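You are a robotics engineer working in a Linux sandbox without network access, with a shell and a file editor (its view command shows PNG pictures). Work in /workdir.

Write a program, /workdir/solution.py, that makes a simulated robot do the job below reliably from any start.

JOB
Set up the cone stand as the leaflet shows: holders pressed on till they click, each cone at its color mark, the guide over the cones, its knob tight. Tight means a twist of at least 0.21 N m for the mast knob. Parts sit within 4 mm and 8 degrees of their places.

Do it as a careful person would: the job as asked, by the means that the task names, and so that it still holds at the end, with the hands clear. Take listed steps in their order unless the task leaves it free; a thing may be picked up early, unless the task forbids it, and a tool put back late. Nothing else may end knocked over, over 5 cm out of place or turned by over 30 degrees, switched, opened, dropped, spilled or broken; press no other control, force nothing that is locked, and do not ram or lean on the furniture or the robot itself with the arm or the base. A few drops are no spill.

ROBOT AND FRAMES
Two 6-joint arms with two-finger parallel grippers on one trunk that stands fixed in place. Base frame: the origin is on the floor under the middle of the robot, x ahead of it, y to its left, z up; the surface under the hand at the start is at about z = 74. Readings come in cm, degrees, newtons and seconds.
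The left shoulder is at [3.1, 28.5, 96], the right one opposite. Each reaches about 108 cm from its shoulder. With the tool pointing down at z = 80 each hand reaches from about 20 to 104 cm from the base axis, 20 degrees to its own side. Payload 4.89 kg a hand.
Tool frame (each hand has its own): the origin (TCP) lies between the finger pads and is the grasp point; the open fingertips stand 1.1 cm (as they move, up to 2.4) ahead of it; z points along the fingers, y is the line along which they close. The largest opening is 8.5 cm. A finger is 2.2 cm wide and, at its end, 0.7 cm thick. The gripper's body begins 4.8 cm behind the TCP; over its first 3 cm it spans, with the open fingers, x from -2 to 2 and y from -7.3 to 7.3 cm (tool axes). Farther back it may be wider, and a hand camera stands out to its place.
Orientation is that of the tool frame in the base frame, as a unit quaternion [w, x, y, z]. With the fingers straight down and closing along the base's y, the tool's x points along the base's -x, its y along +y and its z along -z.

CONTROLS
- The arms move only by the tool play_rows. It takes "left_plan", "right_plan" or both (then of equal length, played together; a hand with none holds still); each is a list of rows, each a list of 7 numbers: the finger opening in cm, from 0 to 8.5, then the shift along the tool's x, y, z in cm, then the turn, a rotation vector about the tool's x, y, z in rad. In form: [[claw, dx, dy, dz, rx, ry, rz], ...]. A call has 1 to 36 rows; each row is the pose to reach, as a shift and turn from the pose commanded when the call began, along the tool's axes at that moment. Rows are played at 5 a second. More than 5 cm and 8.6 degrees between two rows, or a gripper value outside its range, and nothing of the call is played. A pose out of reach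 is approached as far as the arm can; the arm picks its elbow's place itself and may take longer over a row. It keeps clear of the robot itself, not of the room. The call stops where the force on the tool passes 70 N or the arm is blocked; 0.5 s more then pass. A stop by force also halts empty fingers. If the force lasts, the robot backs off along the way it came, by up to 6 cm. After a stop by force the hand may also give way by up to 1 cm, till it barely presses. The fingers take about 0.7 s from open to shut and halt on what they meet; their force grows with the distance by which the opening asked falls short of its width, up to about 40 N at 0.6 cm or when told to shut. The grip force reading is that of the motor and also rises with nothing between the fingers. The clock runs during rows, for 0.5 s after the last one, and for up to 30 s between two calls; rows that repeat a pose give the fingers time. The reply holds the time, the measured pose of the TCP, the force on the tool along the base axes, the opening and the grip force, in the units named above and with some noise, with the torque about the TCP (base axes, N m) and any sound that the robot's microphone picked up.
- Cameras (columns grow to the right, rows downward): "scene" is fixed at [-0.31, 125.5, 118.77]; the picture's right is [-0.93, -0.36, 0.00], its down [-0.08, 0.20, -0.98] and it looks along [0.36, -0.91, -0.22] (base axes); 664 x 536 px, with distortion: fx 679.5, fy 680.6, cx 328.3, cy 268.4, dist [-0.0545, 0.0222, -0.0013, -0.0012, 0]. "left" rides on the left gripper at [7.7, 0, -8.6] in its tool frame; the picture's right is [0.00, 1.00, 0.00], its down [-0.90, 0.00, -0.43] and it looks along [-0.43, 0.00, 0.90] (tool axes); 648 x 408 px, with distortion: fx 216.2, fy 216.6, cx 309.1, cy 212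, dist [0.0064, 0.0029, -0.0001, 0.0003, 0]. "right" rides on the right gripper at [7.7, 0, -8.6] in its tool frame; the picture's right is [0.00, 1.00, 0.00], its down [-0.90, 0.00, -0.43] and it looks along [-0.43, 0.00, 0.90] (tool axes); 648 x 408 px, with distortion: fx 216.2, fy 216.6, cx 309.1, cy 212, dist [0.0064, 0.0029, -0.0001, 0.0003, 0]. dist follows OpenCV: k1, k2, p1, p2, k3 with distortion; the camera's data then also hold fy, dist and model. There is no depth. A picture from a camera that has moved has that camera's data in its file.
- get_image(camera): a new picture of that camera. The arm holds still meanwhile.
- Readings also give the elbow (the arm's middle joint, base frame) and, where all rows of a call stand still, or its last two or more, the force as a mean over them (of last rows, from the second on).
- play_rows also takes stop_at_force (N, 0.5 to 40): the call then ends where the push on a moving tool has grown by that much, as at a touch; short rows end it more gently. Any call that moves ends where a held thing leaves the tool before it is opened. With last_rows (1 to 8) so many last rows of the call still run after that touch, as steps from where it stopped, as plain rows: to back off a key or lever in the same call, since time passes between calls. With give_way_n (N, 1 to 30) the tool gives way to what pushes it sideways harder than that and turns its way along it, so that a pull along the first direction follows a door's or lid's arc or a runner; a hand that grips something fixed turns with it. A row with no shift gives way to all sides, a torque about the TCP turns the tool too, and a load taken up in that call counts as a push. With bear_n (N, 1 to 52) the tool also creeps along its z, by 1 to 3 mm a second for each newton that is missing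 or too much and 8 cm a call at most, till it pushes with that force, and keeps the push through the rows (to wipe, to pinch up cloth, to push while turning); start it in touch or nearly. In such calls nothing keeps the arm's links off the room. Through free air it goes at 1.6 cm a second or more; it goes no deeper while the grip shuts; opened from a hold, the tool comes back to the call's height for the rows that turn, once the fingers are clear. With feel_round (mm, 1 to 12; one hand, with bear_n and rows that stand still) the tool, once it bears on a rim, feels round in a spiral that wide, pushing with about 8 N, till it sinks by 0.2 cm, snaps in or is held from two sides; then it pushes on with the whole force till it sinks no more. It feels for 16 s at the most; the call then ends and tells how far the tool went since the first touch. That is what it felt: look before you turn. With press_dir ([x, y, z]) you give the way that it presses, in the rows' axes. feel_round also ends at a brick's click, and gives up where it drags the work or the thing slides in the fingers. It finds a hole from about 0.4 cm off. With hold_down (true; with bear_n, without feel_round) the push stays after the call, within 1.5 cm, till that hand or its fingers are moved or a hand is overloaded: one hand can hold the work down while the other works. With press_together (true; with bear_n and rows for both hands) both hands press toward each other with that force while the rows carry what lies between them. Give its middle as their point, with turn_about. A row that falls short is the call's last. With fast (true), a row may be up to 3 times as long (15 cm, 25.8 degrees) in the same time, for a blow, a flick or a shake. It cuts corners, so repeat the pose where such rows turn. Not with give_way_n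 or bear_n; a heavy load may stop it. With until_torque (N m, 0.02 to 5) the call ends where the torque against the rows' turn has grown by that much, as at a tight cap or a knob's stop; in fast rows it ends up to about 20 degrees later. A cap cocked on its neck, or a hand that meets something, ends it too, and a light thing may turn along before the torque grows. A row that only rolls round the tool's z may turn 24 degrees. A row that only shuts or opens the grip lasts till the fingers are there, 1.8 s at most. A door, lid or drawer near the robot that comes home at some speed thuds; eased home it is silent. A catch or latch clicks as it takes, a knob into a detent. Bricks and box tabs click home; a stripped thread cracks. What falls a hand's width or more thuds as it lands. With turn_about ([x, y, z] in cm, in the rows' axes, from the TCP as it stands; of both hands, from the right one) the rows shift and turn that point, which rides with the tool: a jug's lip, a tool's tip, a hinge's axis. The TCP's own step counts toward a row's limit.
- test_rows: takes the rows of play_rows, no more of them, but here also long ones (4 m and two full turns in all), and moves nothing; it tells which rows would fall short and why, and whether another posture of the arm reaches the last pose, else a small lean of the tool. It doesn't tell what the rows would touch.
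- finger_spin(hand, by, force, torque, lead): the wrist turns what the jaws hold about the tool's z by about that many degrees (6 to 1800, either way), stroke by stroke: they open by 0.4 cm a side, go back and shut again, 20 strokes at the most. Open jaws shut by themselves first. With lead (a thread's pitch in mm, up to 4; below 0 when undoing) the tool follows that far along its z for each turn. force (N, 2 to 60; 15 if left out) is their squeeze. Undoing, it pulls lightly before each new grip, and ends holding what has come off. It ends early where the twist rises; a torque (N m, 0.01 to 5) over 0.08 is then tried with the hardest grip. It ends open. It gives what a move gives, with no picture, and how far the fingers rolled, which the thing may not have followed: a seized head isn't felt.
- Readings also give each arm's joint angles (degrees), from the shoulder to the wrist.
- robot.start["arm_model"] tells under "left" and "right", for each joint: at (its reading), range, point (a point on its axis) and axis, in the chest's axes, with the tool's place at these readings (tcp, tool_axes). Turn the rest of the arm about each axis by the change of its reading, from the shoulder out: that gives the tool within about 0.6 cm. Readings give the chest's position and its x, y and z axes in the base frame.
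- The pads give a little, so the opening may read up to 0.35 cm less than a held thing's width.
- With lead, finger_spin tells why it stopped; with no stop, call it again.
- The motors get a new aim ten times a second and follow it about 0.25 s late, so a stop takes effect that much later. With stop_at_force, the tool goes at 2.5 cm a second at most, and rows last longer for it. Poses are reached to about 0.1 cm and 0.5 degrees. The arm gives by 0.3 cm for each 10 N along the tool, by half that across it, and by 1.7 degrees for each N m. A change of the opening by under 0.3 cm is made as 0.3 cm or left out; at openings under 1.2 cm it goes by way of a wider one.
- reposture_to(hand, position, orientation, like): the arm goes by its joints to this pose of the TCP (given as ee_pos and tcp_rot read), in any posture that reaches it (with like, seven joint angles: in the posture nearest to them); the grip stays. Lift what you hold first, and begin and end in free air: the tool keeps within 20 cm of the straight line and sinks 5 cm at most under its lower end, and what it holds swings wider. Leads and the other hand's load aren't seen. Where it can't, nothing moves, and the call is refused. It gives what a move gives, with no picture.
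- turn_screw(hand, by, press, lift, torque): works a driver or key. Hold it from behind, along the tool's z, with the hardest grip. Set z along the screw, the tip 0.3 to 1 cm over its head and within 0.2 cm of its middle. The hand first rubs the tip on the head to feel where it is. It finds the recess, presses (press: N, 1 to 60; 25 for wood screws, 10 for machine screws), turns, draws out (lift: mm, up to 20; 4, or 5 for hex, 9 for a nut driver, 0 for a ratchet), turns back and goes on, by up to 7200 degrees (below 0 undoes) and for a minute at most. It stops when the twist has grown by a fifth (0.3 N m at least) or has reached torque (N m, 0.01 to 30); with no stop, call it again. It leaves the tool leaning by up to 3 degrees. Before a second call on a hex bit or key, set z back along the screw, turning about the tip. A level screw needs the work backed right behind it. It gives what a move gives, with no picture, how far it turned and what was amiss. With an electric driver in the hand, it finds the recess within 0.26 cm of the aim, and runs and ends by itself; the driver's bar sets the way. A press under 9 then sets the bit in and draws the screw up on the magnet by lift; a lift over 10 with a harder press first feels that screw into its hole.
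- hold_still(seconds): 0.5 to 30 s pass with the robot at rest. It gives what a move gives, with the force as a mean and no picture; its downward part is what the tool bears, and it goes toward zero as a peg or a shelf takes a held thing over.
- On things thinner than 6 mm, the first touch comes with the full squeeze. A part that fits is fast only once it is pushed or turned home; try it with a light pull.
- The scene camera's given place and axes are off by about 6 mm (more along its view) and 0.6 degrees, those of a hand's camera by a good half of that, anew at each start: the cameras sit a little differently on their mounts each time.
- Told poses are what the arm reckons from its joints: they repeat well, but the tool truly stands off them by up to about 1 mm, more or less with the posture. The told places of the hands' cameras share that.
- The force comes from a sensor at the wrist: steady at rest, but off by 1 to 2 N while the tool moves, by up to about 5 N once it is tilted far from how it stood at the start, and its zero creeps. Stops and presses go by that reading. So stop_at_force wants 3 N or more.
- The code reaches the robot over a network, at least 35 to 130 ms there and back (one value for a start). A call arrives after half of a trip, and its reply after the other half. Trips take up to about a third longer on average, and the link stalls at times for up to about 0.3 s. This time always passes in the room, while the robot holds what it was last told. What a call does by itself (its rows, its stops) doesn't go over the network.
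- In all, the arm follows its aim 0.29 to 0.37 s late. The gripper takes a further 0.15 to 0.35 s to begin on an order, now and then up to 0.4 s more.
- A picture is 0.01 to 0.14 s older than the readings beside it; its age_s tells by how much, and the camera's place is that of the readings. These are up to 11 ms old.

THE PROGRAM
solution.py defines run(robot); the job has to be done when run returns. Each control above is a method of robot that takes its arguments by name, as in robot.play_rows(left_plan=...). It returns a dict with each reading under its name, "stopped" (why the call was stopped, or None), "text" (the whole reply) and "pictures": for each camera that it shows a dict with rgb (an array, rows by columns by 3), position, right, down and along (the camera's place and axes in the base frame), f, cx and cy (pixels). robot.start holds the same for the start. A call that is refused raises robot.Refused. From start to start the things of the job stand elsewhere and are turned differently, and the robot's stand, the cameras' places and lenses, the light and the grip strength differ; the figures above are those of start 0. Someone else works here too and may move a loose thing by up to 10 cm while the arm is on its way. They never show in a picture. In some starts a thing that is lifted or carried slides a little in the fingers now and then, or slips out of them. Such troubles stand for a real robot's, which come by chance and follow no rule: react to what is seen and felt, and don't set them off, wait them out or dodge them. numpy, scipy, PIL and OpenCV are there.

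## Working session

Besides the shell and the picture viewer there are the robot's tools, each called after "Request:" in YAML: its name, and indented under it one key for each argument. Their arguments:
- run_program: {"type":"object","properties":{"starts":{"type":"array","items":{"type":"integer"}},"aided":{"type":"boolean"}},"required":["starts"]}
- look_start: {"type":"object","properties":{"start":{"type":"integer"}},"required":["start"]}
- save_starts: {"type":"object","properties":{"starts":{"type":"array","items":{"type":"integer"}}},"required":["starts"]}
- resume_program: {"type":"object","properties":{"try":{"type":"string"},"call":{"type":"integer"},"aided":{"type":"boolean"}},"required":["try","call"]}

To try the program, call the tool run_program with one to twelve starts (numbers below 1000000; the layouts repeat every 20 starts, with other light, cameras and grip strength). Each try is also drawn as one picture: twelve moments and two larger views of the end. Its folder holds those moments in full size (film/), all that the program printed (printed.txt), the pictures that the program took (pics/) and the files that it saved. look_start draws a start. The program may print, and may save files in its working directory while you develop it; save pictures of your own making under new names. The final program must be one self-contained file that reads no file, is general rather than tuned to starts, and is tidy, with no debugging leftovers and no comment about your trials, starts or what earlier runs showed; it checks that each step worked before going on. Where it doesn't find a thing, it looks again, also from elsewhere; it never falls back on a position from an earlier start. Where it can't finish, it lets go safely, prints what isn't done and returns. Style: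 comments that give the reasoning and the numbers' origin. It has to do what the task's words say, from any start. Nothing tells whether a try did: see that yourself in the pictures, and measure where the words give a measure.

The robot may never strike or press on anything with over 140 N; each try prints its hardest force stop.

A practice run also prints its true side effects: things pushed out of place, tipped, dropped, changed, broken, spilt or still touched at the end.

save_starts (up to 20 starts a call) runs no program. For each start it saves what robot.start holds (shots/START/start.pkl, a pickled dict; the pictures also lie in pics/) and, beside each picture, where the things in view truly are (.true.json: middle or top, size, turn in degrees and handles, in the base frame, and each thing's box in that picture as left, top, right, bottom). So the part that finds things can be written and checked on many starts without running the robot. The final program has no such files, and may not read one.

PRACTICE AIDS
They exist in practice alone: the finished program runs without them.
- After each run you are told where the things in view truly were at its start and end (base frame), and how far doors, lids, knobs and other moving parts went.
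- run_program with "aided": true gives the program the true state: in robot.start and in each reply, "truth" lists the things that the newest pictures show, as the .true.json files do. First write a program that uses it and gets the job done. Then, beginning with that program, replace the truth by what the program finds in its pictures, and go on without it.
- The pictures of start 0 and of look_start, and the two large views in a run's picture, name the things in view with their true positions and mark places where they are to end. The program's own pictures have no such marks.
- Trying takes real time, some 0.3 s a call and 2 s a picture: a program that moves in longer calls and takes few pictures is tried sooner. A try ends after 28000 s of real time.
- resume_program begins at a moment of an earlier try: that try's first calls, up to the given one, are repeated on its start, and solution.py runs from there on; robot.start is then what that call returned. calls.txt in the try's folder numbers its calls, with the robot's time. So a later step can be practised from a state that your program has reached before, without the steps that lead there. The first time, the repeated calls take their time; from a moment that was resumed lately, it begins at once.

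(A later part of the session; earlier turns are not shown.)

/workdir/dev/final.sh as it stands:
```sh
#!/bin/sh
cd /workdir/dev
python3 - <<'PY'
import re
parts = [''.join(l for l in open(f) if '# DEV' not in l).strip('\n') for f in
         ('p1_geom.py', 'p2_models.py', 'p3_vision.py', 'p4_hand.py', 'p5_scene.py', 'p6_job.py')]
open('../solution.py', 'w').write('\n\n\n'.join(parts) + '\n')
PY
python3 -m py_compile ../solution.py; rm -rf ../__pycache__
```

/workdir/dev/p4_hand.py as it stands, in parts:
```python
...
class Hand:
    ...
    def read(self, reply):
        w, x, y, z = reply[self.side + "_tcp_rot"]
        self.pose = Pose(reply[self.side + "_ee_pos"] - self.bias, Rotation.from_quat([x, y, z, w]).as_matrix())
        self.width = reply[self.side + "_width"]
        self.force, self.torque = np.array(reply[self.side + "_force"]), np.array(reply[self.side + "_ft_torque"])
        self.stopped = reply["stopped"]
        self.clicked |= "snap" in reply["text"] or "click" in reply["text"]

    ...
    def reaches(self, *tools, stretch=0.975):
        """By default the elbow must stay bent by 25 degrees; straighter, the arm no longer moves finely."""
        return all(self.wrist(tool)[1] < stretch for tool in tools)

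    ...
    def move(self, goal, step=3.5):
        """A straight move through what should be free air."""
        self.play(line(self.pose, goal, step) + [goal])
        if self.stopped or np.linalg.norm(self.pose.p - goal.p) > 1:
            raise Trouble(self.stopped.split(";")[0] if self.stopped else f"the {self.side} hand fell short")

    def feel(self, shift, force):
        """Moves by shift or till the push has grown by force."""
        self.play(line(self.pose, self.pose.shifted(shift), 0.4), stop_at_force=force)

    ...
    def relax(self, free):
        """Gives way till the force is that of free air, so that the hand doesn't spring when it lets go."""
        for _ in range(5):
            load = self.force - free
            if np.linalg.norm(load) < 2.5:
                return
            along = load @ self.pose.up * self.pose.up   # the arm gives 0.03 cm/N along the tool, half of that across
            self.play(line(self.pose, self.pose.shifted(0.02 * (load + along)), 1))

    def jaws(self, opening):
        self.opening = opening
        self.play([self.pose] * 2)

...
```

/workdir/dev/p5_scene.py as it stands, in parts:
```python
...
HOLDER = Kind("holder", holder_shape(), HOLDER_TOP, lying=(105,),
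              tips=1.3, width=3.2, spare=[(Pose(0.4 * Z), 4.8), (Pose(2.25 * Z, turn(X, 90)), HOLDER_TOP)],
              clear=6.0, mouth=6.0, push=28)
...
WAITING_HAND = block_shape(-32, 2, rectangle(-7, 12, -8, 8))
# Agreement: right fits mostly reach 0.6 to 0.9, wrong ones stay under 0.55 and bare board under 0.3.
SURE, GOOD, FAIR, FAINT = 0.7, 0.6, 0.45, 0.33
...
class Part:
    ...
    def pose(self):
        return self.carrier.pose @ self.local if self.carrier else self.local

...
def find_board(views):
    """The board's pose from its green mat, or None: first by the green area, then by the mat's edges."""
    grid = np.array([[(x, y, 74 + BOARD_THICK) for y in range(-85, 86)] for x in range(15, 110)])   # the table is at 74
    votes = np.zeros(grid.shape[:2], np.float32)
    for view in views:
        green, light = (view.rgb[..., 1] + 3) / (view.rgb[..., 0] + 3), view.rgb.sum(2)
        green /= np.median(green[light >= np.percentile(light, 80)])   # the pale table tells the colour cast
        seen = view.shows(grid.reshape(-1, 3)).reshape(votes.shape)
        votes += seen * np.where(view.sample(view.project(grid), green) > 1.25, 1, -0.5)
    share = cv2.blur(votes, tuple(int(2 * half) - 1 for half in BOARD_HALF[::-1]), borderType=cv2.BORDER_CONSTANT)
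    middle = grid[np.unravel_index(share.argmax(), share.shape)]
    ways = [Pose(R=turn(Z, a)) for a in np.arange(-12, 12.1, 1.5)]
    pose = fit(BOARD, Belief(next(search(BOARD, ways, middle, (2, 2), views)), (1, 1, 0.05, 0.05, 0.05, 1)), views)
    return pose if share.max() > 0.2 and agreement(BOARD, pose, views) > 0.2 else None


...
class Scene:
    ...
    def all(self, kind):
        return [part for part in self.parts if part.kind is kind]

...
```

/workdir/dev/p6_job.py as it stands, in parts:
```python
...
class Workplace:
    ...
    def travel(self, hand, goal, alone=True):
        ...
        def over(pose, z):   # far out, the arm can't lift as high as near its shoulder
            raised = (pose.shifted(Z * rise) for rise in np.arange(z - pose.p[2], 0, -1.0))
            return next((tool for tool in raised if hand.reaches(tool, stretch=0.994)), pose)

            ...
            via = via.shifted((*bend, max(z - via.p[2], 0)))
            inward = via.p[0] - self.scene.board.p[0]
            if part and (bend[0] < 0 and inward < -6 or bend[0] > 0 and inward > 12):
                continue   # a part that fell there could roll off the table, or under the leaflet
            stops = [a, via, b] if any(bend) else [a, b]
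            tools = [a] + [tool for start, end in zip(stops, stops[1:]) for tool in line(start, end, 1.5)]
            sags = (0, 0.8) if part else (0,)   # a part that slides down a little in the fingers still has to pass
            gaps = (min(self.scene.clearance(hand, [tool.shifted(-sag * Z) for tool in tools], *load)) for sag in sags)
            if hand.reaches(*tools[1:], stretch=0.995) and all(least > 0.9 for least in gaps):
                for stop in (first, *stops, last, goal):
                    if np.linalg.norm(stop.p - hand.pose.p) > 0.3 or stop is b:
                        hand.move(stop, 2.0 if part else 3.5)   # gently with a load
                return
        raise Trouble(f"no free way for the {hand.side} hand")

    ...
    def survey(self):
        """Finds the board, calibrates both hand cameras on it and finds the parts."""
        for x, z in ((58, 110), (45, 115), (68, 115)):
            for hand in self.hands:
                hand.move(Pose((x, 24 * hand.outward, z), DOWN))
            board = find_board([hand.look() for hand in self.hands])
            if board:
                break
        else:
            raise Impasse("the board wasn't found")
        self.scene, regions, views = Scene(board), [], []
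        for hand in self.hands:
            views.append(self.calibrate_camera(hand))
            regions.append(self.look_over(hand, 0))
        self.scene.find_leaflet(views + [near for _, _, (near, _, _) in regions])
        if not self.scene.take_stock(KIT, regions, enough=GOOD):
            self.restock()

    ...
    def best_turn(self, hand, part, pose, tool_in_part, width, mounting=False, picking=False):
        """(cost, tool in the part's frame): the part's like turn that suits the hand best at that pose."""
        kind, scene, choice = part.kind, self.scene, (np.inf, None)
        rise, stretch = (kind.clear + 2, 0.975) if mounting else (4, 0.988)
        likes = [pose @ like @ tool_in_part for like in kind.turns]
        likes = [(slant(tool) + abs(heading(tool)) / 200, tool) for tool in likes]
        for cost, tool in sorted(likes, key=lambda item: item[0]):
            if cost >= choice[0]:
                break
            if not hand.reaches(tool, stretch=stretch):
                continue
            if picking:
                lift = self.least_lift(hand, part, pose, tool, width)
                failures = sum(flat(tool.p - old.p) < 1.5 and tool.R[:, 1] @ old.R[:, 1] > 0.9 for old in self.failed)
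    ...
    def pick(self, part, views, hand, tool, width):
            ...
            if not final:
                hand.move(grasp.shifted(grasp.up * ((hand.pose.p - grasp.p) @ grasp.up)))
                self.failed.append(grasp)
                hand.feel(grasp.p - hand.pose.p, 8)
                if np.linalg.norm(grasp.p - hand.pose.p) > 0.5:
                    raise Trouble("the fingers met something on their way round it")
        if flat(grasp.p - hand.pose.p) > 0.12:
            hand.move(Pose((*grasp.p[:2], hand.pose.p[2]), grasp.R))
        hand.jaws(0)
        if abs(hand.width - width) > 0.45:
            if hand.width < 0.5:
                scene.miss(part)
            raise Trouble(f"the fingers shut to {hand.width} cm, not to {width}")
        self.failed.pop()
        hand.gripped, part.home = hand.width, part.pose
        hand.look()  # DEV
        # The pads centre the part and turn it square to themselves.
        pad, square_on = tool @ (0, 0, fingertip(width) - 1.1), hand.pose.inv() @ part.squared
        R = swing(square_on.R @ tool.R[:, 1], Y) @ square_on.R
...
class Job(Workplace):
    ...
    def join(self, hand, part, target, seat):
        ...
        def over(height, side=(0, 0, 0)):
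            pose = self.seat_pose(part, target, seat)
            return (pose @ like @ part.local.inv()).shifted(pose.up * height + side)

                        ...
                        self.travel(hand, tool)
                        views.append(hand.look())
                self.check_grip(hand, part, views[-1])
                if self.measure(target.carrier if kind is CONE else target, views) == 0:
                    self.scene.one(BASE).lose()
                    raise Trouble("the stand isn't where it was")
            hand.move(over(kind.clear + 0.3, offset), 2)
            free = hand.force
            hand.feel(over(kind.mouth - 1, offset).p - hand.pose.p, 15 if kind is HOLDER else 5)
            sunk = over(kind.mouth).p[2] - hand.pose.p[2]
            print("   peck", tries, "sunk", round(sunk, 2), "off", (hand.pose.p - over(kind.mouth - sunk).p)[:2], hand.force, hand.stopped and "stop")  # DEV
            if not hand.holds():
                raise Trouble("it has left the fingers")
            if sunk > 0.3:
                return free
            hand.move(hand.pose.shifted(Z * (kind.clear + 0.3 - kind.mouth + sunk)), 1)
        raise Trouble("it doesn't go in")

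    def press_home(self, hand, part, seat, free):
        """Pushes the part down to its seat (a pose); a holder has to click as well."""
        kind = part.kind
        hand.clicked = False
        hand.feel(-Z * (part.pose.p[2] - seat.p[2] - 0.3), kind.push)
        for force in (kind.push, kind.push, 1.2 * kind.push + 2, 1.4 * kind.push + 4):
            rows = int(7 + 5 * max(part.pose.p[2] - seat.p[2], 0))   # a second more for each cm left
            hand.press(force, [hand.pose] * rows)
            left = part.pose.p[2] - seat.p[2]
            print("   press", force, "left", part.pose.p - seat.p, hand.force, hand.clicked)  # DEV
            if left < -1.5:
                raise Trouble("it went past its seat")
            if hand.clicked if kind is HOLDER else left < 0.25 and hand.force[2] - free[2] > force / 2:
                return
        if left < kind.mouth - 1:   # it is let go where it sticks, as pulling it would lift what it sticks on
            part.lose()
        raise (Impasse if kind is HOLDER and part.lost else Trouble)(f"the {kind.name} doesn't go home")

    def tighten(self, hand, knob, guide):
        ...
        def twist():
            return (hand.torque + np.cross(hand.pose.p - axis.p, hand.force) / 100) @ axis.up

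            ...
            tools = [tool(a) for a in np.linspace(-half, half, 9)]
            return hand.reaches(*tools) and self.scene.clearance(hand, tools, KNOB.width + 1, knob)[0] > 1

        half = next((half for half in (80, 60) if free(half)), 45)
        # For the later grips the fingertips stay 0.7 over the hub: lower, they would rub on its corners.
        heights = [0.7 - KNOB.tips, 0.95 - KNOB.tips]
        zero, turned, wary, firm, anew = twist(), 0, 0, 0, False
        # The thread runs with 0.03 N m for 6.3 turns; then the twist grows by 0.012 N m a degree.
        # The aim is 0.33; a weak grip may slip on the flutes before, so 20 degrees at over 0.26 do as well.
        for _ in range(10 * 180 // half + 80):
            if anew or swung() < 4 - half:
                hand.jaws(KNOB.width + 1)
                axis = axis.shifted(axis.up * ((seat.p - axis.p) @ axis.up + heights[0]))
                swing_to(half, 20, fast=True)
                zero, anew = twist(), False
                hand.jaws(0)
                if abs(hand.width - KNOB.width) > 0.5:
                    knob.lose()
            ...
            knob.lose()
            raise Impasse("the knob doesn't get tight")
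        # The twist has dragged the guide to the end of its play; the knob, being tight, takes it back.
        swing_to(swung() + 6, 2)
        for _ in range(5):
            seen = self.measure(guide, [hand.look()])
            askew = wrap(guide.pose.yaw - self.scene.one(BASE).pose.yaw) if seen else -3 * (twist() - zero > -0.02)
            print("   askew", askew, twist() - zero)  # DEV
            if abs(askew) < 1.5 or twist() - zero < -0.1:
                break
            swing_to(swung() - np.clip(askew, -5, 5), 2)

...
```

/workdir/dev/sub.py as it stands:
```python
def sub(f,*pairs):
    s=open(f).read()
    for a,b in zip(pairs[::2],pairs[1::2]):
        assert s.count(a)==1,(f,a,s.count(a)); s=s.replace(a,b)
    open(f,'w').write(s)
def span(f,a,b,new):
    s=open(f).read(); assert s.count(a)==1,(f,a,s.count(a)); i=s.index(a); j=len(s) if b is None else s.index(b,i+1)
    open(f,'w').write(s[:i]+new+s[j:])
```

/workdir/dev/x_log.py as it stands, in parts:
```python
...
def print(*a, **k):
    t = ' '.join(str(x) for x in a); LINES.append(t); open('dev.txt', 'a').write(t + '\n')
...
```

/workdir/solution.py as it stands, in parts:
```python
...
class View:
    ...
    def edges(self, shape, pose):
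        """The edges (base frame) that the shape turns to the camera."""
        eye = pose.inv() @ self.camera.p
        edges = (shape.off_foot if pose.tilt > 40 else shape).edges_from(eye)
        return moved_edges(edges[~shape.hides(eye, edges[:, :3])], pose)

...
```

```bash
cd /workdir/dev && python3 - <<'EOF'
from sub import *
sub('p4_hand.py',
'''        """A straight move through what should be free air."""''',
'''        """A straight move through what should be free air; a row may be 5 cm long at the most."""''',
'''        """Moves by shift or till the push has grown by force."""''',
'''        """Moves by shift or till the push has grown by force; in short rows, so that the touch is gentle."""''',
'''        """Gives way till the force is that of free air, so that the hand doesn't spring when it lets go."""
        for _ in range(5):
            load = self.force - free
            if np.linalg.norm(load) < 2.5:
''',
'''        """Gives way till the force is that of free air, so that the hand doesn't spring when it lets go."""
        for _ in range(5):
            load = self.force - free
            if np.linalg.norm(load) < 2.5:   # the sensor is off by up to 2 N
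''')
sub('p5_scene.py',
'''    """The board's pose from its green mat, or None: first by the green area, then by the mat's edges."""
''',
'''    """The board's pose from its green mat, or None: first by the green area, then by the mat's edges.

    The parts and the hands cover much of the mat, so a fifth of its area and of its edges has to do.
    """
''',
'''# Agreement: right fits mostly reach 0.6 to 0.9, wrong ones stay under 0.55 and bare board under 0.3.''',
'''# Agreement: a right fit reaches 0.6 to 0.9, less on the pale table; the mat's grid alone gives up to 0.3.''')
sub('p6_job.py',
'''            if hand.reaches(*tools[1:], stretch=0.995) and all(least > 0.9 for least in gaps):
''',
'''            # The gap asked for covers the errors of the measured places and the corners that the arm cuts.
            if hand.reaches(*tools[1:], stretch=0.995) and all(least > 0.9 for least in gaps):
''',
'''        for x, z in ((58, 110), (45, 115), (68, 115)):
''',
'''        for x, z in ((58, 110), (45, 115), (68, 115)):   # 35 cm over the table the two cameras see all that is in reach
''',
'''        """(cost, tool in the part's frame): the part's like turn that suits the hand best at that pose."""
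''',
'''        """(cost, tool in the part's frame): the part's like turn that suits the hand best at that pose.

        A slanted or rolled hand, a stretched arm, little room and a grip that failed before all add to the cost.
        """
''',
'''        hand.jaws(0)
        if abs(hand.width - width) > 0.45:
''',
'''        hand.jaws(0)
        if abs(hand.width - width) > 0.45:   # the pads give by up to 0.35
''',
'''            hand.feel(over(kind.mouth - 1, offset).p - hand.pose.p, 15 if kind is HOLDER else 5)
''',
'''            force = 15 if kind is HOLDER else 5   # a holder drags on its pin; the other parts drop in freely
            hand.feel(over(kind.mouth - 1, offset).p - hand.pose.p, force)
''',
'''        """Pushes the part down to its seat (a pose); a holder has to click as well."""''',
'''        """Pushes the part down to its seat (a pose), harder if need be (44 N at most); a holder has to click."""''',
'''        # The aim is 0.33; a weak grip may slip on the flutes before, so 20 degrees at over 0.26 do as well.
''',
'''        # The aim is 0.33, safely over the 0.21 that counts as tight. A weak grip may slip on the flutes
        # before that, so 20 degrees at over 0.26 do as well.
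''',
'''            if abs(askew) < 1.5 or twist() - zero < -0.1:
''',
'''            if abs(askew) < 1.5 or twist() - zero < -0.1:   # more twist than that could begin to undo it
''')
EOF
./final.sh && cd .. && awk 'length>120{print FILENAME":"NR": "length}' solution.py; cp solution.py final_v2.py; grep -n '#' solution.py | grep -i -E 'run|tried|earlier|showed|trial|start'
```

```text
201:            t = (planes[:, 3] - 0.015 - starts @ planes[:, :3].T) / rate   # 0.015: a part's own edges stay visible
799:        self.picture = robot.start["pictures"][side]              # the latest
1723:                continue   # it would run into something, or near the table's edge
1923:        # The thread runs with 0.03 N m for 6.3 turns; then the twist grows by 0.012 N m a degree.
```

Request:
run_program:
  starts: [112,113,114,115,116,117,118,119,121,126,127,130]

```text
start 112: the program ran to its end; ended at 962 s after 553 calls; force stops 0; side effects: none; picture: runs/048_start112/film.png
truly, at the start (base frame, cm): cone stand base middle [63.0, 11.0, 78.7], turned -90.0 degrees; thread cone middle [63.8, 43.6, 80.6], turned -33.0 degrees; thread cone middle [49.8, 33.5, 80.6], turned -30.0 degrees; thread cone middle [61.6, 32.8, 80.6], turned 54.0 degrees; thread cone middle [52.2, 51.6, 80.6], turned -80.0 degrees; lower mast middle [67.0, -11.0, 81.9], turned -90.0 degrees; mast rod middle [67.0, -19.0, 82.7], turned -90.0 degrees; thread guide middle [47.5, 11.0, 77.0], turned -90.0 degrees; cone holder middle [43.1, -19.8, 77.1], turned -161.0 degrees; cone holder middle [48.5, -30.5, 77.1], turned 76.0 degrees; cone holder middle [58.8, -13.3, 77.1], turned 154.0 degrees; cone holder middle [62.2, -28.0, 77.1], turned 93.0 degrees; mast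 knob middle [43.8, -6.5, 75.8], turned -133.0 degrees; cone stand board middle [56.5, 11.0, 75.6], turned -90.0 degrees; cone stand leaflet middle [89.8, 1.8, 87.3], turned -85.0 degrees
truly, at the end (base frame, cm): cone stand base middle [63.1, 11.0, 78.7], turned -90.0 degrees; thread cone middle [61.3, 22.4, 82.7], turned 12.0 degrees; thread cone middle [61.3, 14.8, 82.7], turned -75.0 degrees; thread cone middle [61.2, 7.2, 82.7], turned 24.0 degrees; thread cone middle [61.3, -0.1, 82.7], turned -81.0 degrees; lower mast middle [67.5, 11.0, 83.5], turned -90.0 degrees; mast rod middle [67.1, 11.0, 95.3], turned -90.0 degrees; thread guide middle [64.0, 11.1, 100.7], turned -91.0 degrees; cone holder middle [61.2, 14.8, 78.7], turned 168.0 degrees; cone holder middle [61.3, -0.2, 78.7], turned 103.0 degrees; cone holder middle [61.2, 22.3, 78.7], turned -179.0 degrees; cone holder middle [61.2, 7.3, 78.7], turned 138.0 degrees; mast knob middle [66.8, 11.0, 102.8], turned -149.0 degrees
Trouble with the rod: stopped in row 4 (right hand): the held thing left the tool.
Not in place: rod

start 113: the program ran to its end; ended at 871 s after 504 calls; force stops 0; side effects: none; picture: runs/048_start113/film.png
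truly, at the start (base frame, cm): cone stand base middle [72.7, 9.6, 78.7], turned -90.0 degrees; thread cone middle [70.2, 45.4, 80.6], turned -176.0 degrees; thread cone middle [56.9, 36.4, 80.6], turned -92.0 degrees; thread cone middle [69.0, 32.6, 80.6], turned -170.0 degrees; thread cone middle [59.7, 46.3, 80.6], turned -24.0 degrees; lower mast middle [76.8, -12.3, 81.9], turned -90.0 degrees; mast rod middle [76.8, -20.3, 82.7], turned -90.0 degrees; thread guide middle [57.2, 9.5, 77.0], turned -90.0 degrees; cone holder middle [52.6, -14.2, 77.1], turned -64.0 degrees; cone holder middle [54.4, -27.6, 77.1], turned 57.0 degrees; cone holder middle [64.9, -12.6, 77.1], turned -96.0 degrees; cone holder middle [69.7, -30.0, 77.1], turned 103.0 degrees; mast knob middle [58.8, -9.0, 75.8], turned 90.0 degrees; cone stand board middle [66.2, 9.6, 75.6], turned -90.0 degrees
truly, at the end (base frame, cm): cone stand base middle [72.7, 9.6, 78.7], turned -90.0 degrees; thread cone middle [70.8, 20.9, 82.7], turned 140.0 degrees; thread cone middle [70.8, 13.4, 82.7], turned -137.0 degrees; thread cone middle [71.0, 5.9, 82.7], turned 145.0 degrees; thread cone middle [71.0, -1.6, 82.7], turned -24.0 degrees; lower mast middle [77.1, 9.7, 83.5], turned -90.0 degrees; mast rod middle [76.8, 9.6, 95.3], turned -90.0 degrees; thread guide middle [73.6, 9.6, 100.7], turned -90.0 degrees; cone holder middle [70.9, 13.4, 78.7], turned -96.0 degrees; cone holder middle [70.9, -1.6, 78.7], turned 12.0 degrees; cone holder middle [70.9, 20.9, 78.7], turned -98.0 degrees; cone holder middle [70.9, 5.9, 78.7], turned 75.0 degrees; mast knob middle [76.4, 9.6, 102.8], turned 74.0 degrees
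The stand is set up.

start 114: the program ran to its end; ended at 914 s after 519 calls; force stops 0; side effects: none; picture: runs/048_start114/film.png
truly, at the start (base frame, cm): cone stand base middle [62.8, -6.5, 78.7], turned -90.0 degrees; thread cone middle [63.8, 27.5, 80.6], turned 15.0 degrees; thread cone middle [43.7, 21.7, 80.6], turned 28.0 degrees; thread cone middle [59.2, 16.5, 80.6], turned -170.0 degrees; thread cone middle [54.4, 25.6, 80.6], turned -68.0 degrees; lower mast middle [66.9, -28.5, 81.9], turned -90.0 degrees; mast rod middle [66.9, -36.5, 82.7], turned -90.0 degrees; thread guide middle [47.3, -6.5, 77.0], turned -90.0 degrees; cone holder middle [42.0, -33.5, 77.1], turned 97.0 degrees; cone holder middle [43.3, -44.6, 77.1], turned -32.0 degrees; cone holder middle [53.5, -35.4, 77.1], turned 118.0 degrees; cone holder middle [62.7, -44.0, 77.1], turned -35.0 degrees; mast knob middle [41.7, -26.5, 75.8], turned 174.0 degrees; cone stand board middle [56.3, -6.5, 75.6], turned -90.0 degrees; cone stand leaflet middle [86.2, -11.9, 87.3], turned -87.0 degrees
truly, at the end (base frame, cm): cone stand base middle [62.8, -6.5, 78.7], turned -90.0 degrees; thread cone middle [60.9, 4.8, 82.7], turned 45.0 degrees; thread cone middle [61.0, -2.7, 82.7], turned -16.0 degrees; thread cone middle [61.0, -10.2, 82.7], turned 145.0 degrees; thread cone middle [61.0, -17.7, 82.7], turned -68.0 degrees; lower mast middle [67.2, -6.4, 83.5], turned -90.0 degrees; mast rod middle [66.8, -6.4, 95.3], turned -90.0 degrees; thread guide middle [63.7, -6.4, 100.7], turned -90.0 degrees; cone holder middle [61.0, -2.7, 78.7], turned 62.0 degrees; cone holder middle [61.0, -17.7, 78.7], turned -64.0 degrees; cone holder middle [61.0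, 4.8, 78.7], turned 118.0 degrees; cone holder middle [61.0, -10.2, 78.7], turned -94.0 degrees; mast knob middle [66.5, -6.4, 102.8], turned 157.0 degrees
Trouble with the holder: it was gone when the hand got there.
The stand is set up.

start 115: the program ran to its end; ended at 957 s after 538 calls; force stops 0; side effects: none; picture: runs/048_start115/film.png
truly, at the start (base frame, cm): cone stand base middle [78.0, 6.0, 78.7], turned -90.0 degrees; thread cone middle [77.6, 46.5, 80.6], turned 52.0 degrees; thread cone middle [60.7, 30.4, 80.6], turned -168.0 degrees; thread cone middle [72.9, 28.1, 80.6], turned -176.0 degrees; thread cone middle [65.1, 46.9, 80.6], turned 71.0 degrees; lower mast middle [82.0, -16.0, 81.9], turned -90.0 degrees; mast rod middle [82.0, -24.0, 82.7], turned -90.0 degrees; thread guide middle [62.5, 6.0, 77.0], turned -90.0 degrees; cone holder middle [66.4, -20.8, 77.1], turned 72.0 degrees; cone holder middle [59.2, -34.8, 77.1], turned -101.0 degrees; cone holder middle [75.2, -21.6, 77.1], turned -152.0 degrees; cone holder middle [75.6, -31.5, 77.1], turned -50.0 degrees; mast knob middle [69.4, -13.0, 75.8], turned -19.0 degrees; cone stand board middle [71.5, 6.0, 75.6], turned -90.0 degrees
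truly, at the end (base frame, cm): cone stand base middle [78.1, 6.0, 78.7], turned -90.0 degrees; thread cone middle [76.2, 17.3, 82.7], turned 81.0 degrees; thread cone middle [76.2, 9.8, 82.7], turned -139.0 degrees; thread cone middle [76.3, 2.2, 82.7], turned -132.0 degrees; thread cone middle [76.2, -5.3, 82.7], turned 75.0 degrees; lower mast middle [82.5, 6.0, 83.5], turned -90.0 degrees; mast rod middle [82.1, 6.0, 95.3], turned -90.0 degrees; thread guide middle [79.0, 5.9, 100.7], turned -90.0 degrees; cone holder middle [76.2, 9.8, 78.7], turned 57.0 degrees; cone holder middle [76.3, -5.2, 78.7], turned -77.0 degrees; cone holder middle [76.2, 17.3, 78.7], turned -113.0 degrees; cone holder middle [76.3, 2.3, 78.7], turned -73.0 degrees; mast knob middle [81.8, 5.9, 102.8], turned -50.0 degrees
Trouble with the cone: stopped in row 5 (left hand): the held thing left the tool.
The stand is set up.

start 116: the program ran to its end; ended at 1052 s after 613 calls; force stops 0; side effects: none; picture: runs/048_start116/film.png
truly, at the start (base frame, cm): cone stand base middle [77.1, 3.4, 78.7], turned -87.0 degrees; thread cone middle [70.8, 38.1, 80.6], turned 158.0 degrees; thread cone middle [65.5, 29.3, 80.6], turned -102.0 degrees; thread cone middle [80.4, 27.1, 80.6], turned 98.0 degrees; thread cone middle [66.2, 47.4, 80.6], turned -42.0 degrees; lower mast middle [82.0, -16.0, 81.9], turned -90.0 degrees; mast rod middle [82.0, -24.0, 82.7], turned -90.0 degrees; thread guide middle [62.5, 6.0, 77.0], turned -90.0 degrees; cone holder middle [54.0, -23.1, 76.8], turned -81.0 degrees; cone holder middle [61.4, -31.6, 77.1], turned 128.0 degrees; cone holder middle [72.9, -16.6, 77.1], turned -9.0 degrees; cone holder middle [69.8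, -32.1, 77.1], turned 123.0 degrees; mast knob middle [62.5, -11.8, 75.8], turned -145.0 degrees; cone stand board middle [71.5, 6.0, 75.6], turned -90.0 degrees
truly, at the end (base frame, cm): cone stand base middle [77.1, 3.4, 78.7], turned -87.0 degrees; thread cone middle [74.8, 14.6, 82.7], turned 116.0 degrees; thread cone middle [75.1, 7.1, 82.7], turned -144.0 degrees; thread cone middle [75.6, -0.4, 82.7], turned 57.0 degrees; thread cone middle [75.9, -7.9, 82.7], turned -38.0 degrees; lower mast middle [81.6, 3.6, 83.5], turned -87.0 degrees; mast rod middle [81.2, 3.6, 95.3], turned -87.0 degrees; thread guide middle [78.0, 3.5, 100.7], turned -88.0 degrees; cone holder middle [75.1, 7.1, 78.7], turned -106.0 degrees; cone holder middle [74.7, 14.6, 78.7], turned -3.0 degrees; cone holder middle [75.5, -0.4, 78.7], turned 89.0 degrees; mast knob middle [80.8, 3.7, 102.8], turned -153.0 degrees
Trouble with the holder: it isn't where it was.
The stand is set up.

start 117: the program ran to its end; ended at 973 s after 551 calls; force stops 0; side effects: none; picture: runs/048_start117/film.png
truly, at the start (base frame, cm): cone stand base middle [68.4, 11.0, 78.7], turned -90.0 degrees; thread cone middle [70.4, 48.8, 80.6], turned 25.0 degrees; thread cone middle [50.9, 34.7, 80.6], turned -105.0 degrees; thread cone middle [69.6, 37.9, 80.6], turned -59.0 degrees; thread cone middle [54.3, 48.0, 80.6], turned -76.0 degrees; lower mast middle [72.5, -11.0, 81.9], turned -90.0 degrees; mast rod middle [72.5, -19.0, 82.7], turned -90.0 degrees; thread guide middle [52.8, 10.9, 77.0], turned -90.0 degrees; cone holder middle [48.9, -15.3, 77.1], turned -11.0 degrees; cone holder middle [47.4, -30.2, 77.1], turned 177.0 degrees; cone holder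 middle [62.6, -12.8, 77.1], turned -167.0 degrees; cone holder middle [64.4, -29.5, 77.1], turned 178.0 degrees; mast knob middle [54.4, -7.6, 75.8], turned 90.0 degrees; cone stand board middle [61.8, 11.0, 75.6], turned -90.0 degrees; cone stand leaflet middle [90.9, 0.5, 87.3], turned -90.0 degrees
truly, at the end (base frame, cm): cone stand base middle [68.4, 11.0, 78.7], turned -90.0 degrees; thread cone middle [66.6, 22.3, 82.7], turned -20.0 degrees; thread cone middle [66.7, 14.8, 82.7], turned -151.0 degrees; thread cone middle [66.7, 7.3, 82.7], turned -107.0 degrees; thread cone middle [66.7, -0.2, 82.7], turned -76.0 degrees; lower mast middle [72.8, 11.0, 83.5], turned -90.0 degrees; mast rod middle [72.4, 11.0, 95.3], turned -90.0 degrees; thread guide middle [69.3, 11.0, 100.7], turned -90.0 degrees; cone holder middle [66.5, 14.7, 78.7], turned -40.0 degrees; cone holder middle [66.6, -0.2, 78.7], turned -165.0 degrees; cone holder middle [66.5, 22.2, 78.7], turned -170.0 degrees; cone holder middle [66.6, 7.3, 78.7], turned 149.0 degrees; mast knob middle [72.1, 11.0, 102.8], turned 148.0 degrees
Trouble with the knob: stopped in row 6 (left hand): the held thing left the tool.
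The stand is set up.

start 118: the program ran to its end; ended at 1797 s after 1040 calls; force stops 0; side effects: none; picture: runs/048_start118/film.png
truly, at the start (base frame, cm): cone stand base middle [78.0, 11.0, 78.7], turned -90.0 degrees; thread cone middle [78.9, 47.2, 80.6], turned -134.0 degrees; thread cone middle [56.9, 39.7, 80.6], turned -168.0 degrees; thread cone middle [68.7, 32.0, 80.6], turned 94.0 degrees; thread cone middle [66.5, 46.0, 80.6], turned 79.0 degrees; lower mast middle [82.0, -11.0, 81.9], turned -90.0 degrees; mast rod middle [82.0, -19.0, 82.7], turned -90.0 degrees; thread guide middle [62.5, 11.0, 77.0], turned -90.0 degrees; cone holder middle [63.0, -19.0, 77.1], turned 9.0 degrees; cone holder middle [57.2, -27.2, 77.1], turned -128.0 degrees; cone holder middle [73.7, -13.5, 77.1], turned -154.0 degrees; cone holder middle [69.7, -27.9, 77.1], turned 20.0 degrees; mast knob middle [54.8, -8.1, 75.5], turned -18.0 degrees; cone stand board middle [71.5, 11.0, 75.6], turned -90.0 degrees
truly, at the end (base frame, cm): cone stand base middle [78.1, 11.0, 78.7], turned -90.0 degrees; thread cone middle [76.4, 22.2, 82.7], turned -89.0 degrees; thread cone middle [76.2, 14.6, 82.7], turned -123.0 degrees; thread cone middle [76.3, 7.3, 82.7], turned 139.0 degrees; thread cone middle [76.1, -0.2, 82.7], turned 78.0 degrees; lower mast middle [82.5, 11.0, 83.5], turned -90.0 degrees; mast rod middle [82.1, 11.0, 95.3], turned -90.0 degrees; thread guide middle [79.0, 11.0, 100.7], turned -91.0 degrees; cone holder middle [76.2, 14.7, 78.7], turned -28.0 degrees; cone holder middle [76.2, -0.3, 78.7], turned -83.0 degrees; cone holder middle [76.3, 22.2, 78.7], turned -124.0 degrees; cone holder middle [76.2,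 7.2, 78.7], turned 50.0 degrees; mast knob middle [81.8, 11.0, 102.8], turned -15.0 degrees
Trouble with the knob: it doesn't go in.
Trouble with the knob: no free way for the left hand.
Trouble with the knob: the fingers shut to 0.0 cm, not to 2.95.
The stand is set up.

start 119: the program ran to its end; ended at 989 s after 547 calls; force stops 0; side effects: none; picture: runs/048_start119/film.png
truly, at the start (base frame, cm): cone stand base middle [77.6, -0.4, 78.7], turned -90.0 degrees; thread cone middle [76.9, 39.7, 80.6], turned 163.0 degrees; thread cone middle [61.9, 17.8, 80.6], turned -149.0 degrees; thread cone middle [76.8, 20.4, 80.6], turned -17.0 degrees; thread cone middle [68.8, 29.6, 80.6], turned -4.0 degrees; lower mast middle [81.6, -22.4, 81.9], turned -90.0 degrees; mast rod middle [81.6, -30.4, 82.7], turned -90.0 degrees; thread guide middle [62.1, -0.4, 77.0], turned -90.0 degrees; cone holder middle [58.0, -25.8, 77.1], turned -31.0 degrees; cone holder middle [65.1, -41.5, 77.1], turned -151.0 degrees; cone holder middle [70.6, -27.4, 77.1], turned 90.0 degrees; cone holder middle [78.1, -37.6, 77.1], turned 161.0 degrees; mast knob middle [69.0, -20.8, 75.8], turned 42.0 degrees; cone stand board middle [71.1, -0.4, 75.6], turned -90.0 degrees
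truly, at the end (base frame, cm): cone stand base middle [77.6, -0.4, 78.7], turned -90.0 degrees; thread cone middle [75.8, 10.9, 82.7], turned -151.0 degrees; thread cone middle [75.9, 3.4, 82.7], turned 167.0 degrees; thread cone middle [75.9, -4.2, 82.7], turned -62.0 degrees; thread cone middle [75.7, -11.6, 82.7], turned -4.0 degrees; lower mast middle [82.0, -0.4, 83.5], turned -90.0 degrees; mast rod middle [81.6, -0.4, 95.3], turned -90.0 degrees; thread guide middle [78.5, -0.4, 100.7], turned -91.0 degrees; cone holder middle [75.7, 3.4, 78.7], turned -4.0 degrees; cone holder middle [75.8, -11.6, 78.7], turned -116.0 degrees; cone holder middle [75.8, 10.9, 78.7], turned 110.0 degrees; cone holder middle [75.7, -4.1, 78.7], turned 161.0 degrees; mast knob middle [81.3, -0.5, 102.8], turned 41.0 degrees
Trouble with the holder: it was gone when the hand got there.
The stand is set up.

start 121: the program ran to its end; ended at 874 s after 507 calls; force stops 0; side effects: none; picture: runs/048_start121/film.png
truly, at the start (base frame, cm): cone stand base middle [62.9, 1.8, 78.7], turned -90.0 degrees; thread cone middle [60.2, 36.8, 80.6], turned 167.0 degrees; thread cone middle [41.6, 25.7, 80.6], turned 29.0 degrees; thread cone middle [62.2, 24.1, 80.6], turned 98.0 degrees; thread cone middle [47.8, 38.5, 80.6], turned 151.0 degrees; lower mast middle [66.7, -20.2, 81.9], turned -90.0 degrees; mast rod middle [66.6, -28.2, 82.7], turned -90.0 degrees; thread guide middle [47.3, 2.0, 77.0], turned -90.0 degrees; cone holder middle [42.0, -26.4, 77.1], turned -31.0 degrees; cone holder middle [41.4, -35.0, 77.1], turned -106.0 degrees; cone holder middle [54.1, -29.0, 77.1], turned -93.0 degrees; cone holder middle [61.9, -41.1, 76.9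], turned -57.0 degrees; mast knob middle [41.9, -19.7, 75.8], turned -33.0 degrees; cone stand board middle [56.3, 1.9, 75.6], turned -90.0 degrees; cone stand leaflet middle [87.7, 7.7, 87.3], turned -101.0 degrees
truly, at the end (base frame, cm): cone stand base middle [62.9, 1.8, 78.7], turned -90.0 degrees; thread cone middle [61.0, 13.1, 82.7], turned -163.0 degrees; thread cone middle [61.1, 5.6, 82.7], turned 59.0 degrees; thread cone middle [61.0, -1.9, 82.7], turned 128.0 degrees; thread cone middle [61.0, -9.4, 82.7], turned 151.0 degrees; lower mast middle [67.3, 1.8, 83.5], turned -90.0 degrees; mast rod middle [66.9, 1.8, 95.3], turned -90.0 degrees; thread guide middle [63.8, 1.8, 100.7], turned -92.0 degrees; cone holder middle [61.0, 5.6, 78.7], turned -6.0 degrees; cone holder middle [60.9, -1.9, 78.7], turned -78.0 degrees; cone holder middle [61.1, 13.1, 78.7], turned -93.0 degrees; cone holder middle [60.9, -9.4, 78.7], turned -13.0 degrees; mast knob middle [66.6, 1.8, 102.8], turned -49.0 degrees
The stand is set up.

start 126: the program ran to its end; ended at 911 s after 524 calls; force stops 0; side effects: none; picture: runs/048_start126/film.png
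truly, at the start (base frame, cm): cone stand base middle [78.1, -4.0, 78.7], turned -90.0 degrees; thread cone middle [75.4, 34.6, 80.6], turned 147.0 degrees; thread cone middle [56.8, 14.9, 80.6], turned -26.0 degrees; thread cone middle [78.9, 15.9, 80.6], turned -177.0 degrees; thread cone middle [66.4, 34.9, 80.6], turned 158.0 degrees; lower mast middle [82.0, -26.0, 81.9], turned -90.0 degrees; mast rod middle [82.0, -34.0, 82.7], turned -90.0 degrees; thread guide middle [62.5, -4.0, 77.0], turned -90.0 degrees; cone holder middle [65.0, -30.6, 77.1], turned 4.0 degrees; cone holder middle [63.7, -47.4, 76.8], turned 168.0 degrees; cone holder middle [74.0, -31.0, 77.1], turned 86.0 degrees; cone holder middle [74.2, -45.2, 77.1], turned 97.0 degrees; mast knob middle [67.8, -22.8, 75.8], turned -53.0 degrees; cone stand board middle [71.5, -4.0, 75.6], turned -90.0 degrees
truly, at the end (base frame, cm): cone stand base middle [78.0, -4.0, 78.7], turned -90.0 degrees; thread cone middle [76.2, 7.3, 82.7], turned 102.0 degrees; thread cone middle [76.1, -0.2, 82.7], turned -56.0 degrees; thread cone middle [76.2, -7.7, 82.7], turned 153.0 degrees; thread cone middle [76.2, -15.2, 82.7], turned 128.0 degrees; lower mast middle [82.5, -4.0, 83.5], turned -90.0 degrees; mast rod middle [82.1, -4.0, 95.3], turned -90.0 degrees; thread guide middle [79.0, -3.9, 100.7], turned -91.0 degrees; cone holder middle [76.2, -0.2, 78.7], turned 33.0 degrees; cone holder middle [76.2, -15.2, 78.7], turned -162.0 degrees; cone holder middle [76.2, 7.3, 78.7], turned 115.0 degrees; cone holder middle [76.2, -7.7, 78.7], turned 127.0 degrees; mast knob middle [81.7, -3.9, 102.8], turned -50.0 degrees
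The stand is set up.

start 127: the program ran to its end; ended at 1000 s after 555 calls; force stops 0; side effects: none; picture: runs/048_start127/film.png
truly, at the start (base frame, cm): cone stand base middle [78.5, 11.3, 78.7], turned -90.0 degrees; thread cone middle [75.9, 43.7, 80.6], turned -14.0 degrees; thread cone middle [67.5, 35.4, 80.6], turned -101.0 degrees; thread cone middle [78.0, 34.0, 80.6], turned -36.0 degrees; thread cone middle [67.5, 50.1, 80.6], turned 101.0 degrees; lower mast middle [82.4, -10.7, 81.9], turned -90.0 degrees; mast rod middle [82.3, -18.7, 82.7], turned -90.0 degrees; thread guide middle [63.0, 11.4, 77.0], turned -90.0 degrees; cone holder middle [68.6, -13.4, 77.1], turned 72.0 degrees; cone holder middle [66.5, -31.8, 76.9], turned -18.0 degrees; cone holder middle [76.7, -9.5, 77.1], turned -121.0 degrees; cone holder middle [76.6, -26.5, 77.1], turned 11.0 degrees; mast knob middle [57.0, -6.1, 75.8], turned 71.0 degrees; cone stand board middle [72.0, 11.3, 75.6], turned -90.0 degrees; cone stand leaflet middle [103.6, 15.6, 87.3], turned -79.0 degrees
truly, at the end (base frame, cm): cone stand base middle [78.5, 11.3, 78.7], turned -90.0 degrees; thread cone middle [76.7, 22.6, 82.7], turned -43.0 degrees; thread cone middle [76.8, 15.1, 82.7], turned -55.0 degrees; thread cone middle [76.7, 7.6, 82.7], turned 9.0 degrees; thread cone middle [76.6, 0.1, 82.7], turned 102.0 degrees; lower mast middle [83.0, 11.3, 83.5], turned -90.0 degrees; mast rod middle [82.6, 11.3, 95.3], turned -90.0 degrees; thread guide middle [79.4, 11.3, 100.7], turned -91.0 degrees; cone holder middle [76.7, 15.0, 78.7], turned 87.0 degrees; cone holder middle [76.7, 0.0, 78.7], turned 55.0 degrees; cone holder middle [76.8, 22.5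, 78.7], turned -119.0 degrees; cone holder middle [76.7, 7.5, 78.7], turned 39.0 degrees; mast knob middle [82.2, 11.3, 102.8], turned 59.0 degrees
The stand is set up.

start 130: the program ran to its end; ended at 972 s after 551 calls; force stops 0; side effects: none; picture: runs/048_start130/film.png
truly, at the start (base frame, cm): cone stand base middle [77.7, -0.1, 78.7], turned -90.0 degrees; thread cone middle [74.7, 34.3, 80.6], turned -144.0 degrees; thread cone middle [61.0, 21.0, 80.6], turned -131.0 degrees; thread cone middle [71.1, 25.0, 80.6], turned 3.0 degrees; thread cone middle [62.8, 35.7, 80.6], turned 58.0 degrees; lower mast middle [81.8, -22.0, 81.9], turned -90.0 degrees; mast rod middle [81.9, -30.0, 82.7], turned -90.0 degrees; thread guide middle [62.1, -0.2, 77.0], turned -90.0 degrees; cone holder middle [58.1, -26.3, 77.1], turned 8.0 degrees; cone holder middle [61.8, -37.5, 77.1], turned -169.0 degrees; cone holder middle [73.6, -29.9, 77.1], turned 47.0 degrees; cone holder middle [76.8, -41.0, 77.1], turned 170.0 degrees; mast knob middle [66.8, -21.5, 75.8], turned -91.0 degrees; cone stand board middle [71.1, -0.1, 75.6], turned -90.0 degrees
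truly, at the end (base frame, cm): cone stand base middle [77.7, -0.1, 78.7], turned -90.0 degrees; thread cone middle [75.8, 11.0, 82.7], turned 171.0 degrees; thread cone middle [75.8, 3.7, 82.7], turned -175.0 degrees; thread cone middle [75.9, -3.8, 82.7], turned -27.0 degrees; thread cone middle [75.9, -11.4, 82.7], turned 58.0 degrees; lower mast middle [82.1, 0.0, 83.5], turned -90.0 degrees; mast rod middle [81.7, -0.1, 95.3], turned -90.0 degrees; thread guide middle [78.6, -0.1, 100.7], turned -90.0 degrees; cone holder middle [75.8, 3.7, 78.7], turned -38.0 degrees; cone holder middle [75.9, -3.8, 78.7], turned 146.0 degrees; cone holder middle [75.8, 11.1, 78.7], turned 46.0 degrees; cone holder middle [75.9, -11.4, 78.7], turned -171.0 degrees; mast knob middle [81.4, -0.1, 102.8], turned -76.0 degrees
The stand is set up.
```

```bash
cd /workdir/runs/048_start118 && python3 - <<'EOF'
import re
L=open('calls.txt').read().split('\n')
print(len(L)); print([l for l in L[380:1045] if 'get_image' in l or 'hold' in l][:75])
EOF
ls pics | grep png | sort -n | awk -F_ '$1>440' | tr '\n' ' ' | sed 's/.png//g'; echo; ls ../048_start112/pics | grep png | sort -n | tail -22 | tr '\n' ' '
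```

```text
1041
['383 650.3 s get_image', '387 656.5 s get_image', '390 661.0 s get_image', '394 675.7 s get_image', '397 681.4 s get_image', '402 690.2 s get_image', '409 702.8 s get_image', '415 717.6 s get_image', '418 722.7 s get_image', '424 736.8 s get_image', '428 741.2 s get_image', '432 745.2 s get_image', '447 765.1 s get_image', '451 769.7 s get_image', '455 773.5 s get_image', '471 794.2 s get_image', '475 798.7 s get_image', '479 802.6 s get_image', '495 823.2 s get_image', '499 827.6 s get_image', '503 831.5 s get_image', '519 852.6 s get_image', '523 857.0 s get_image', '527 860.9 s get_image', '543 881.7 s get_image', '547 886.1 s get_image', '551 890.0 s get_image', '567 910.3 s get_image', '571 914.8 s get_image', '575 918.6 s get_image', '591 939.7 s get_image', '595 944.1 s get_image', '599 948.2 s get_image', '615 969.0 s get_image', '619 973.5 s get_image', '623 977.5 s get_image', '639 998.1 s get_image', '643 1002.5 s get_image', '647 1006.5 s get_image', '655 1024.7 s get_image', '664 1041.0 s get_image', '668 1046.3 s get_image', '669 1047.8 s get_image', '673 1052.8 s get_image', '676 1055.9 s get_image', '681 1069.1 s get_image', '685 1075.7 s get_image', '689 1080.9 s get_image', '693 1086.7 s get_image', '697 1112.9 s get_image', '702 1122.5 s get_image', '706 1128.4 s get_image', '713 1151.7 s get_image', '716 1156.0 s get_image', '721 1164.2 s get_image', '731 1184.7 s get_image', '735 1189.9 s get_image', '736 1191.8 s get_image', '740 1196.7 s get_image', '743 1199.7 s get_image', '748 1213.7 s get_image', '752 1219.0 s get_image', '757 1228.6 s get_image', '761 1235.5 s get_image', '766 1246.7 s get_image', '770 1252.5 s get_image', '775 1262.1 s get_image', '779 1279.7 s get_image', '782 1283.8 s get_image', '793 1302.3 s get_image',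 '797 1307.5 s get_image', '798 1308.6 s get_image', '802 1313.8 s get_image', '805 1316.8 s get_image', '810 1330.1 s get_image']
443_right 448_right 456_right 462_left 465_left 472_left 476_left 480_left 495_left 499_left 504_left 520_left 524_left 528_left 545_left 549_left 553_left 569_left 574_left 578_left 594_left 598_left 602_left 619_left 623_left 627_left 643_left 647_left 651_left 668_left 672_left 676_left 692_left 697_left 701_left 709_left 718_left 722_left 723_left 727_left 731_left 736_right 740_right 744_right 748_right 753_right 758_right 762_right 769_left 772_left 777_left 788_left 792_left 793_left 797_left 800_left 805_right 809_right 814_right 819_right 824_right 828_right 833_right 837_right 840_right 852_left 856_left 857_left 861_left 864_left 869_right 873_right 877_right 881_right 887_right 891_right 895_right 899_right 902_right 907_right 914_right 921_left 924_left 930_left 934_left 938_left 1081_left 1083_left 1086_left 1089_left 1093_left 1094_left 1098_left 1101_left 
429_left.png 436_left.png 440_left.png 444_left.png 453_left.png 460_right.png 466_left.png 469_left.png 476_left.png 480_left.png 484_left.png 573_left.png 575_left.png 578_left.png 581_left.png 585_left.png 586_left.png 591_left.png 594_left.png 597_left.png 600_left.png 601_left.png 
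```

```bash
cd /workdir/runs && python3 - <<'EOF'
import cv2,numpy as np,glob
def im(run,n,crop=None,sc=1):
    f=glob.glob(f'{run}/pics/{n:03d}_*.png')[0]; a=cv2.imread(f); a=(255*(a/255)**0.6).astype(np.uint8)
    if crop: a=a[crop[1]:crop[3],crop[0]:crop[2]]
    a=cv2.resize(a,None,fx=sc,fy=sc,interpolation=cv2.INTER_CUBIC); cv2.putText(a,str(n),(3,14),0,0.5,(0,255,255),1); return a
ims=[im('048_start118',n,(230,130,390,290),2) for n in (456,465,480,709,722,772,777,792,840,856,902,938)]
cv2.imwrite('/tmp/a.png',np.vstack([np.hstack(ims[i:i+4]) for i in (0,4,8)]))
ims=[im('048_start112',n,None,0.66) for n in (581,585,591,594,597,600)]
cv2.imwrite('/tmp/b.png',np.vstack([np.hstack(ims[i:i+3]) for i in (0,3)]))
EOF
```

```text
(no output)
```

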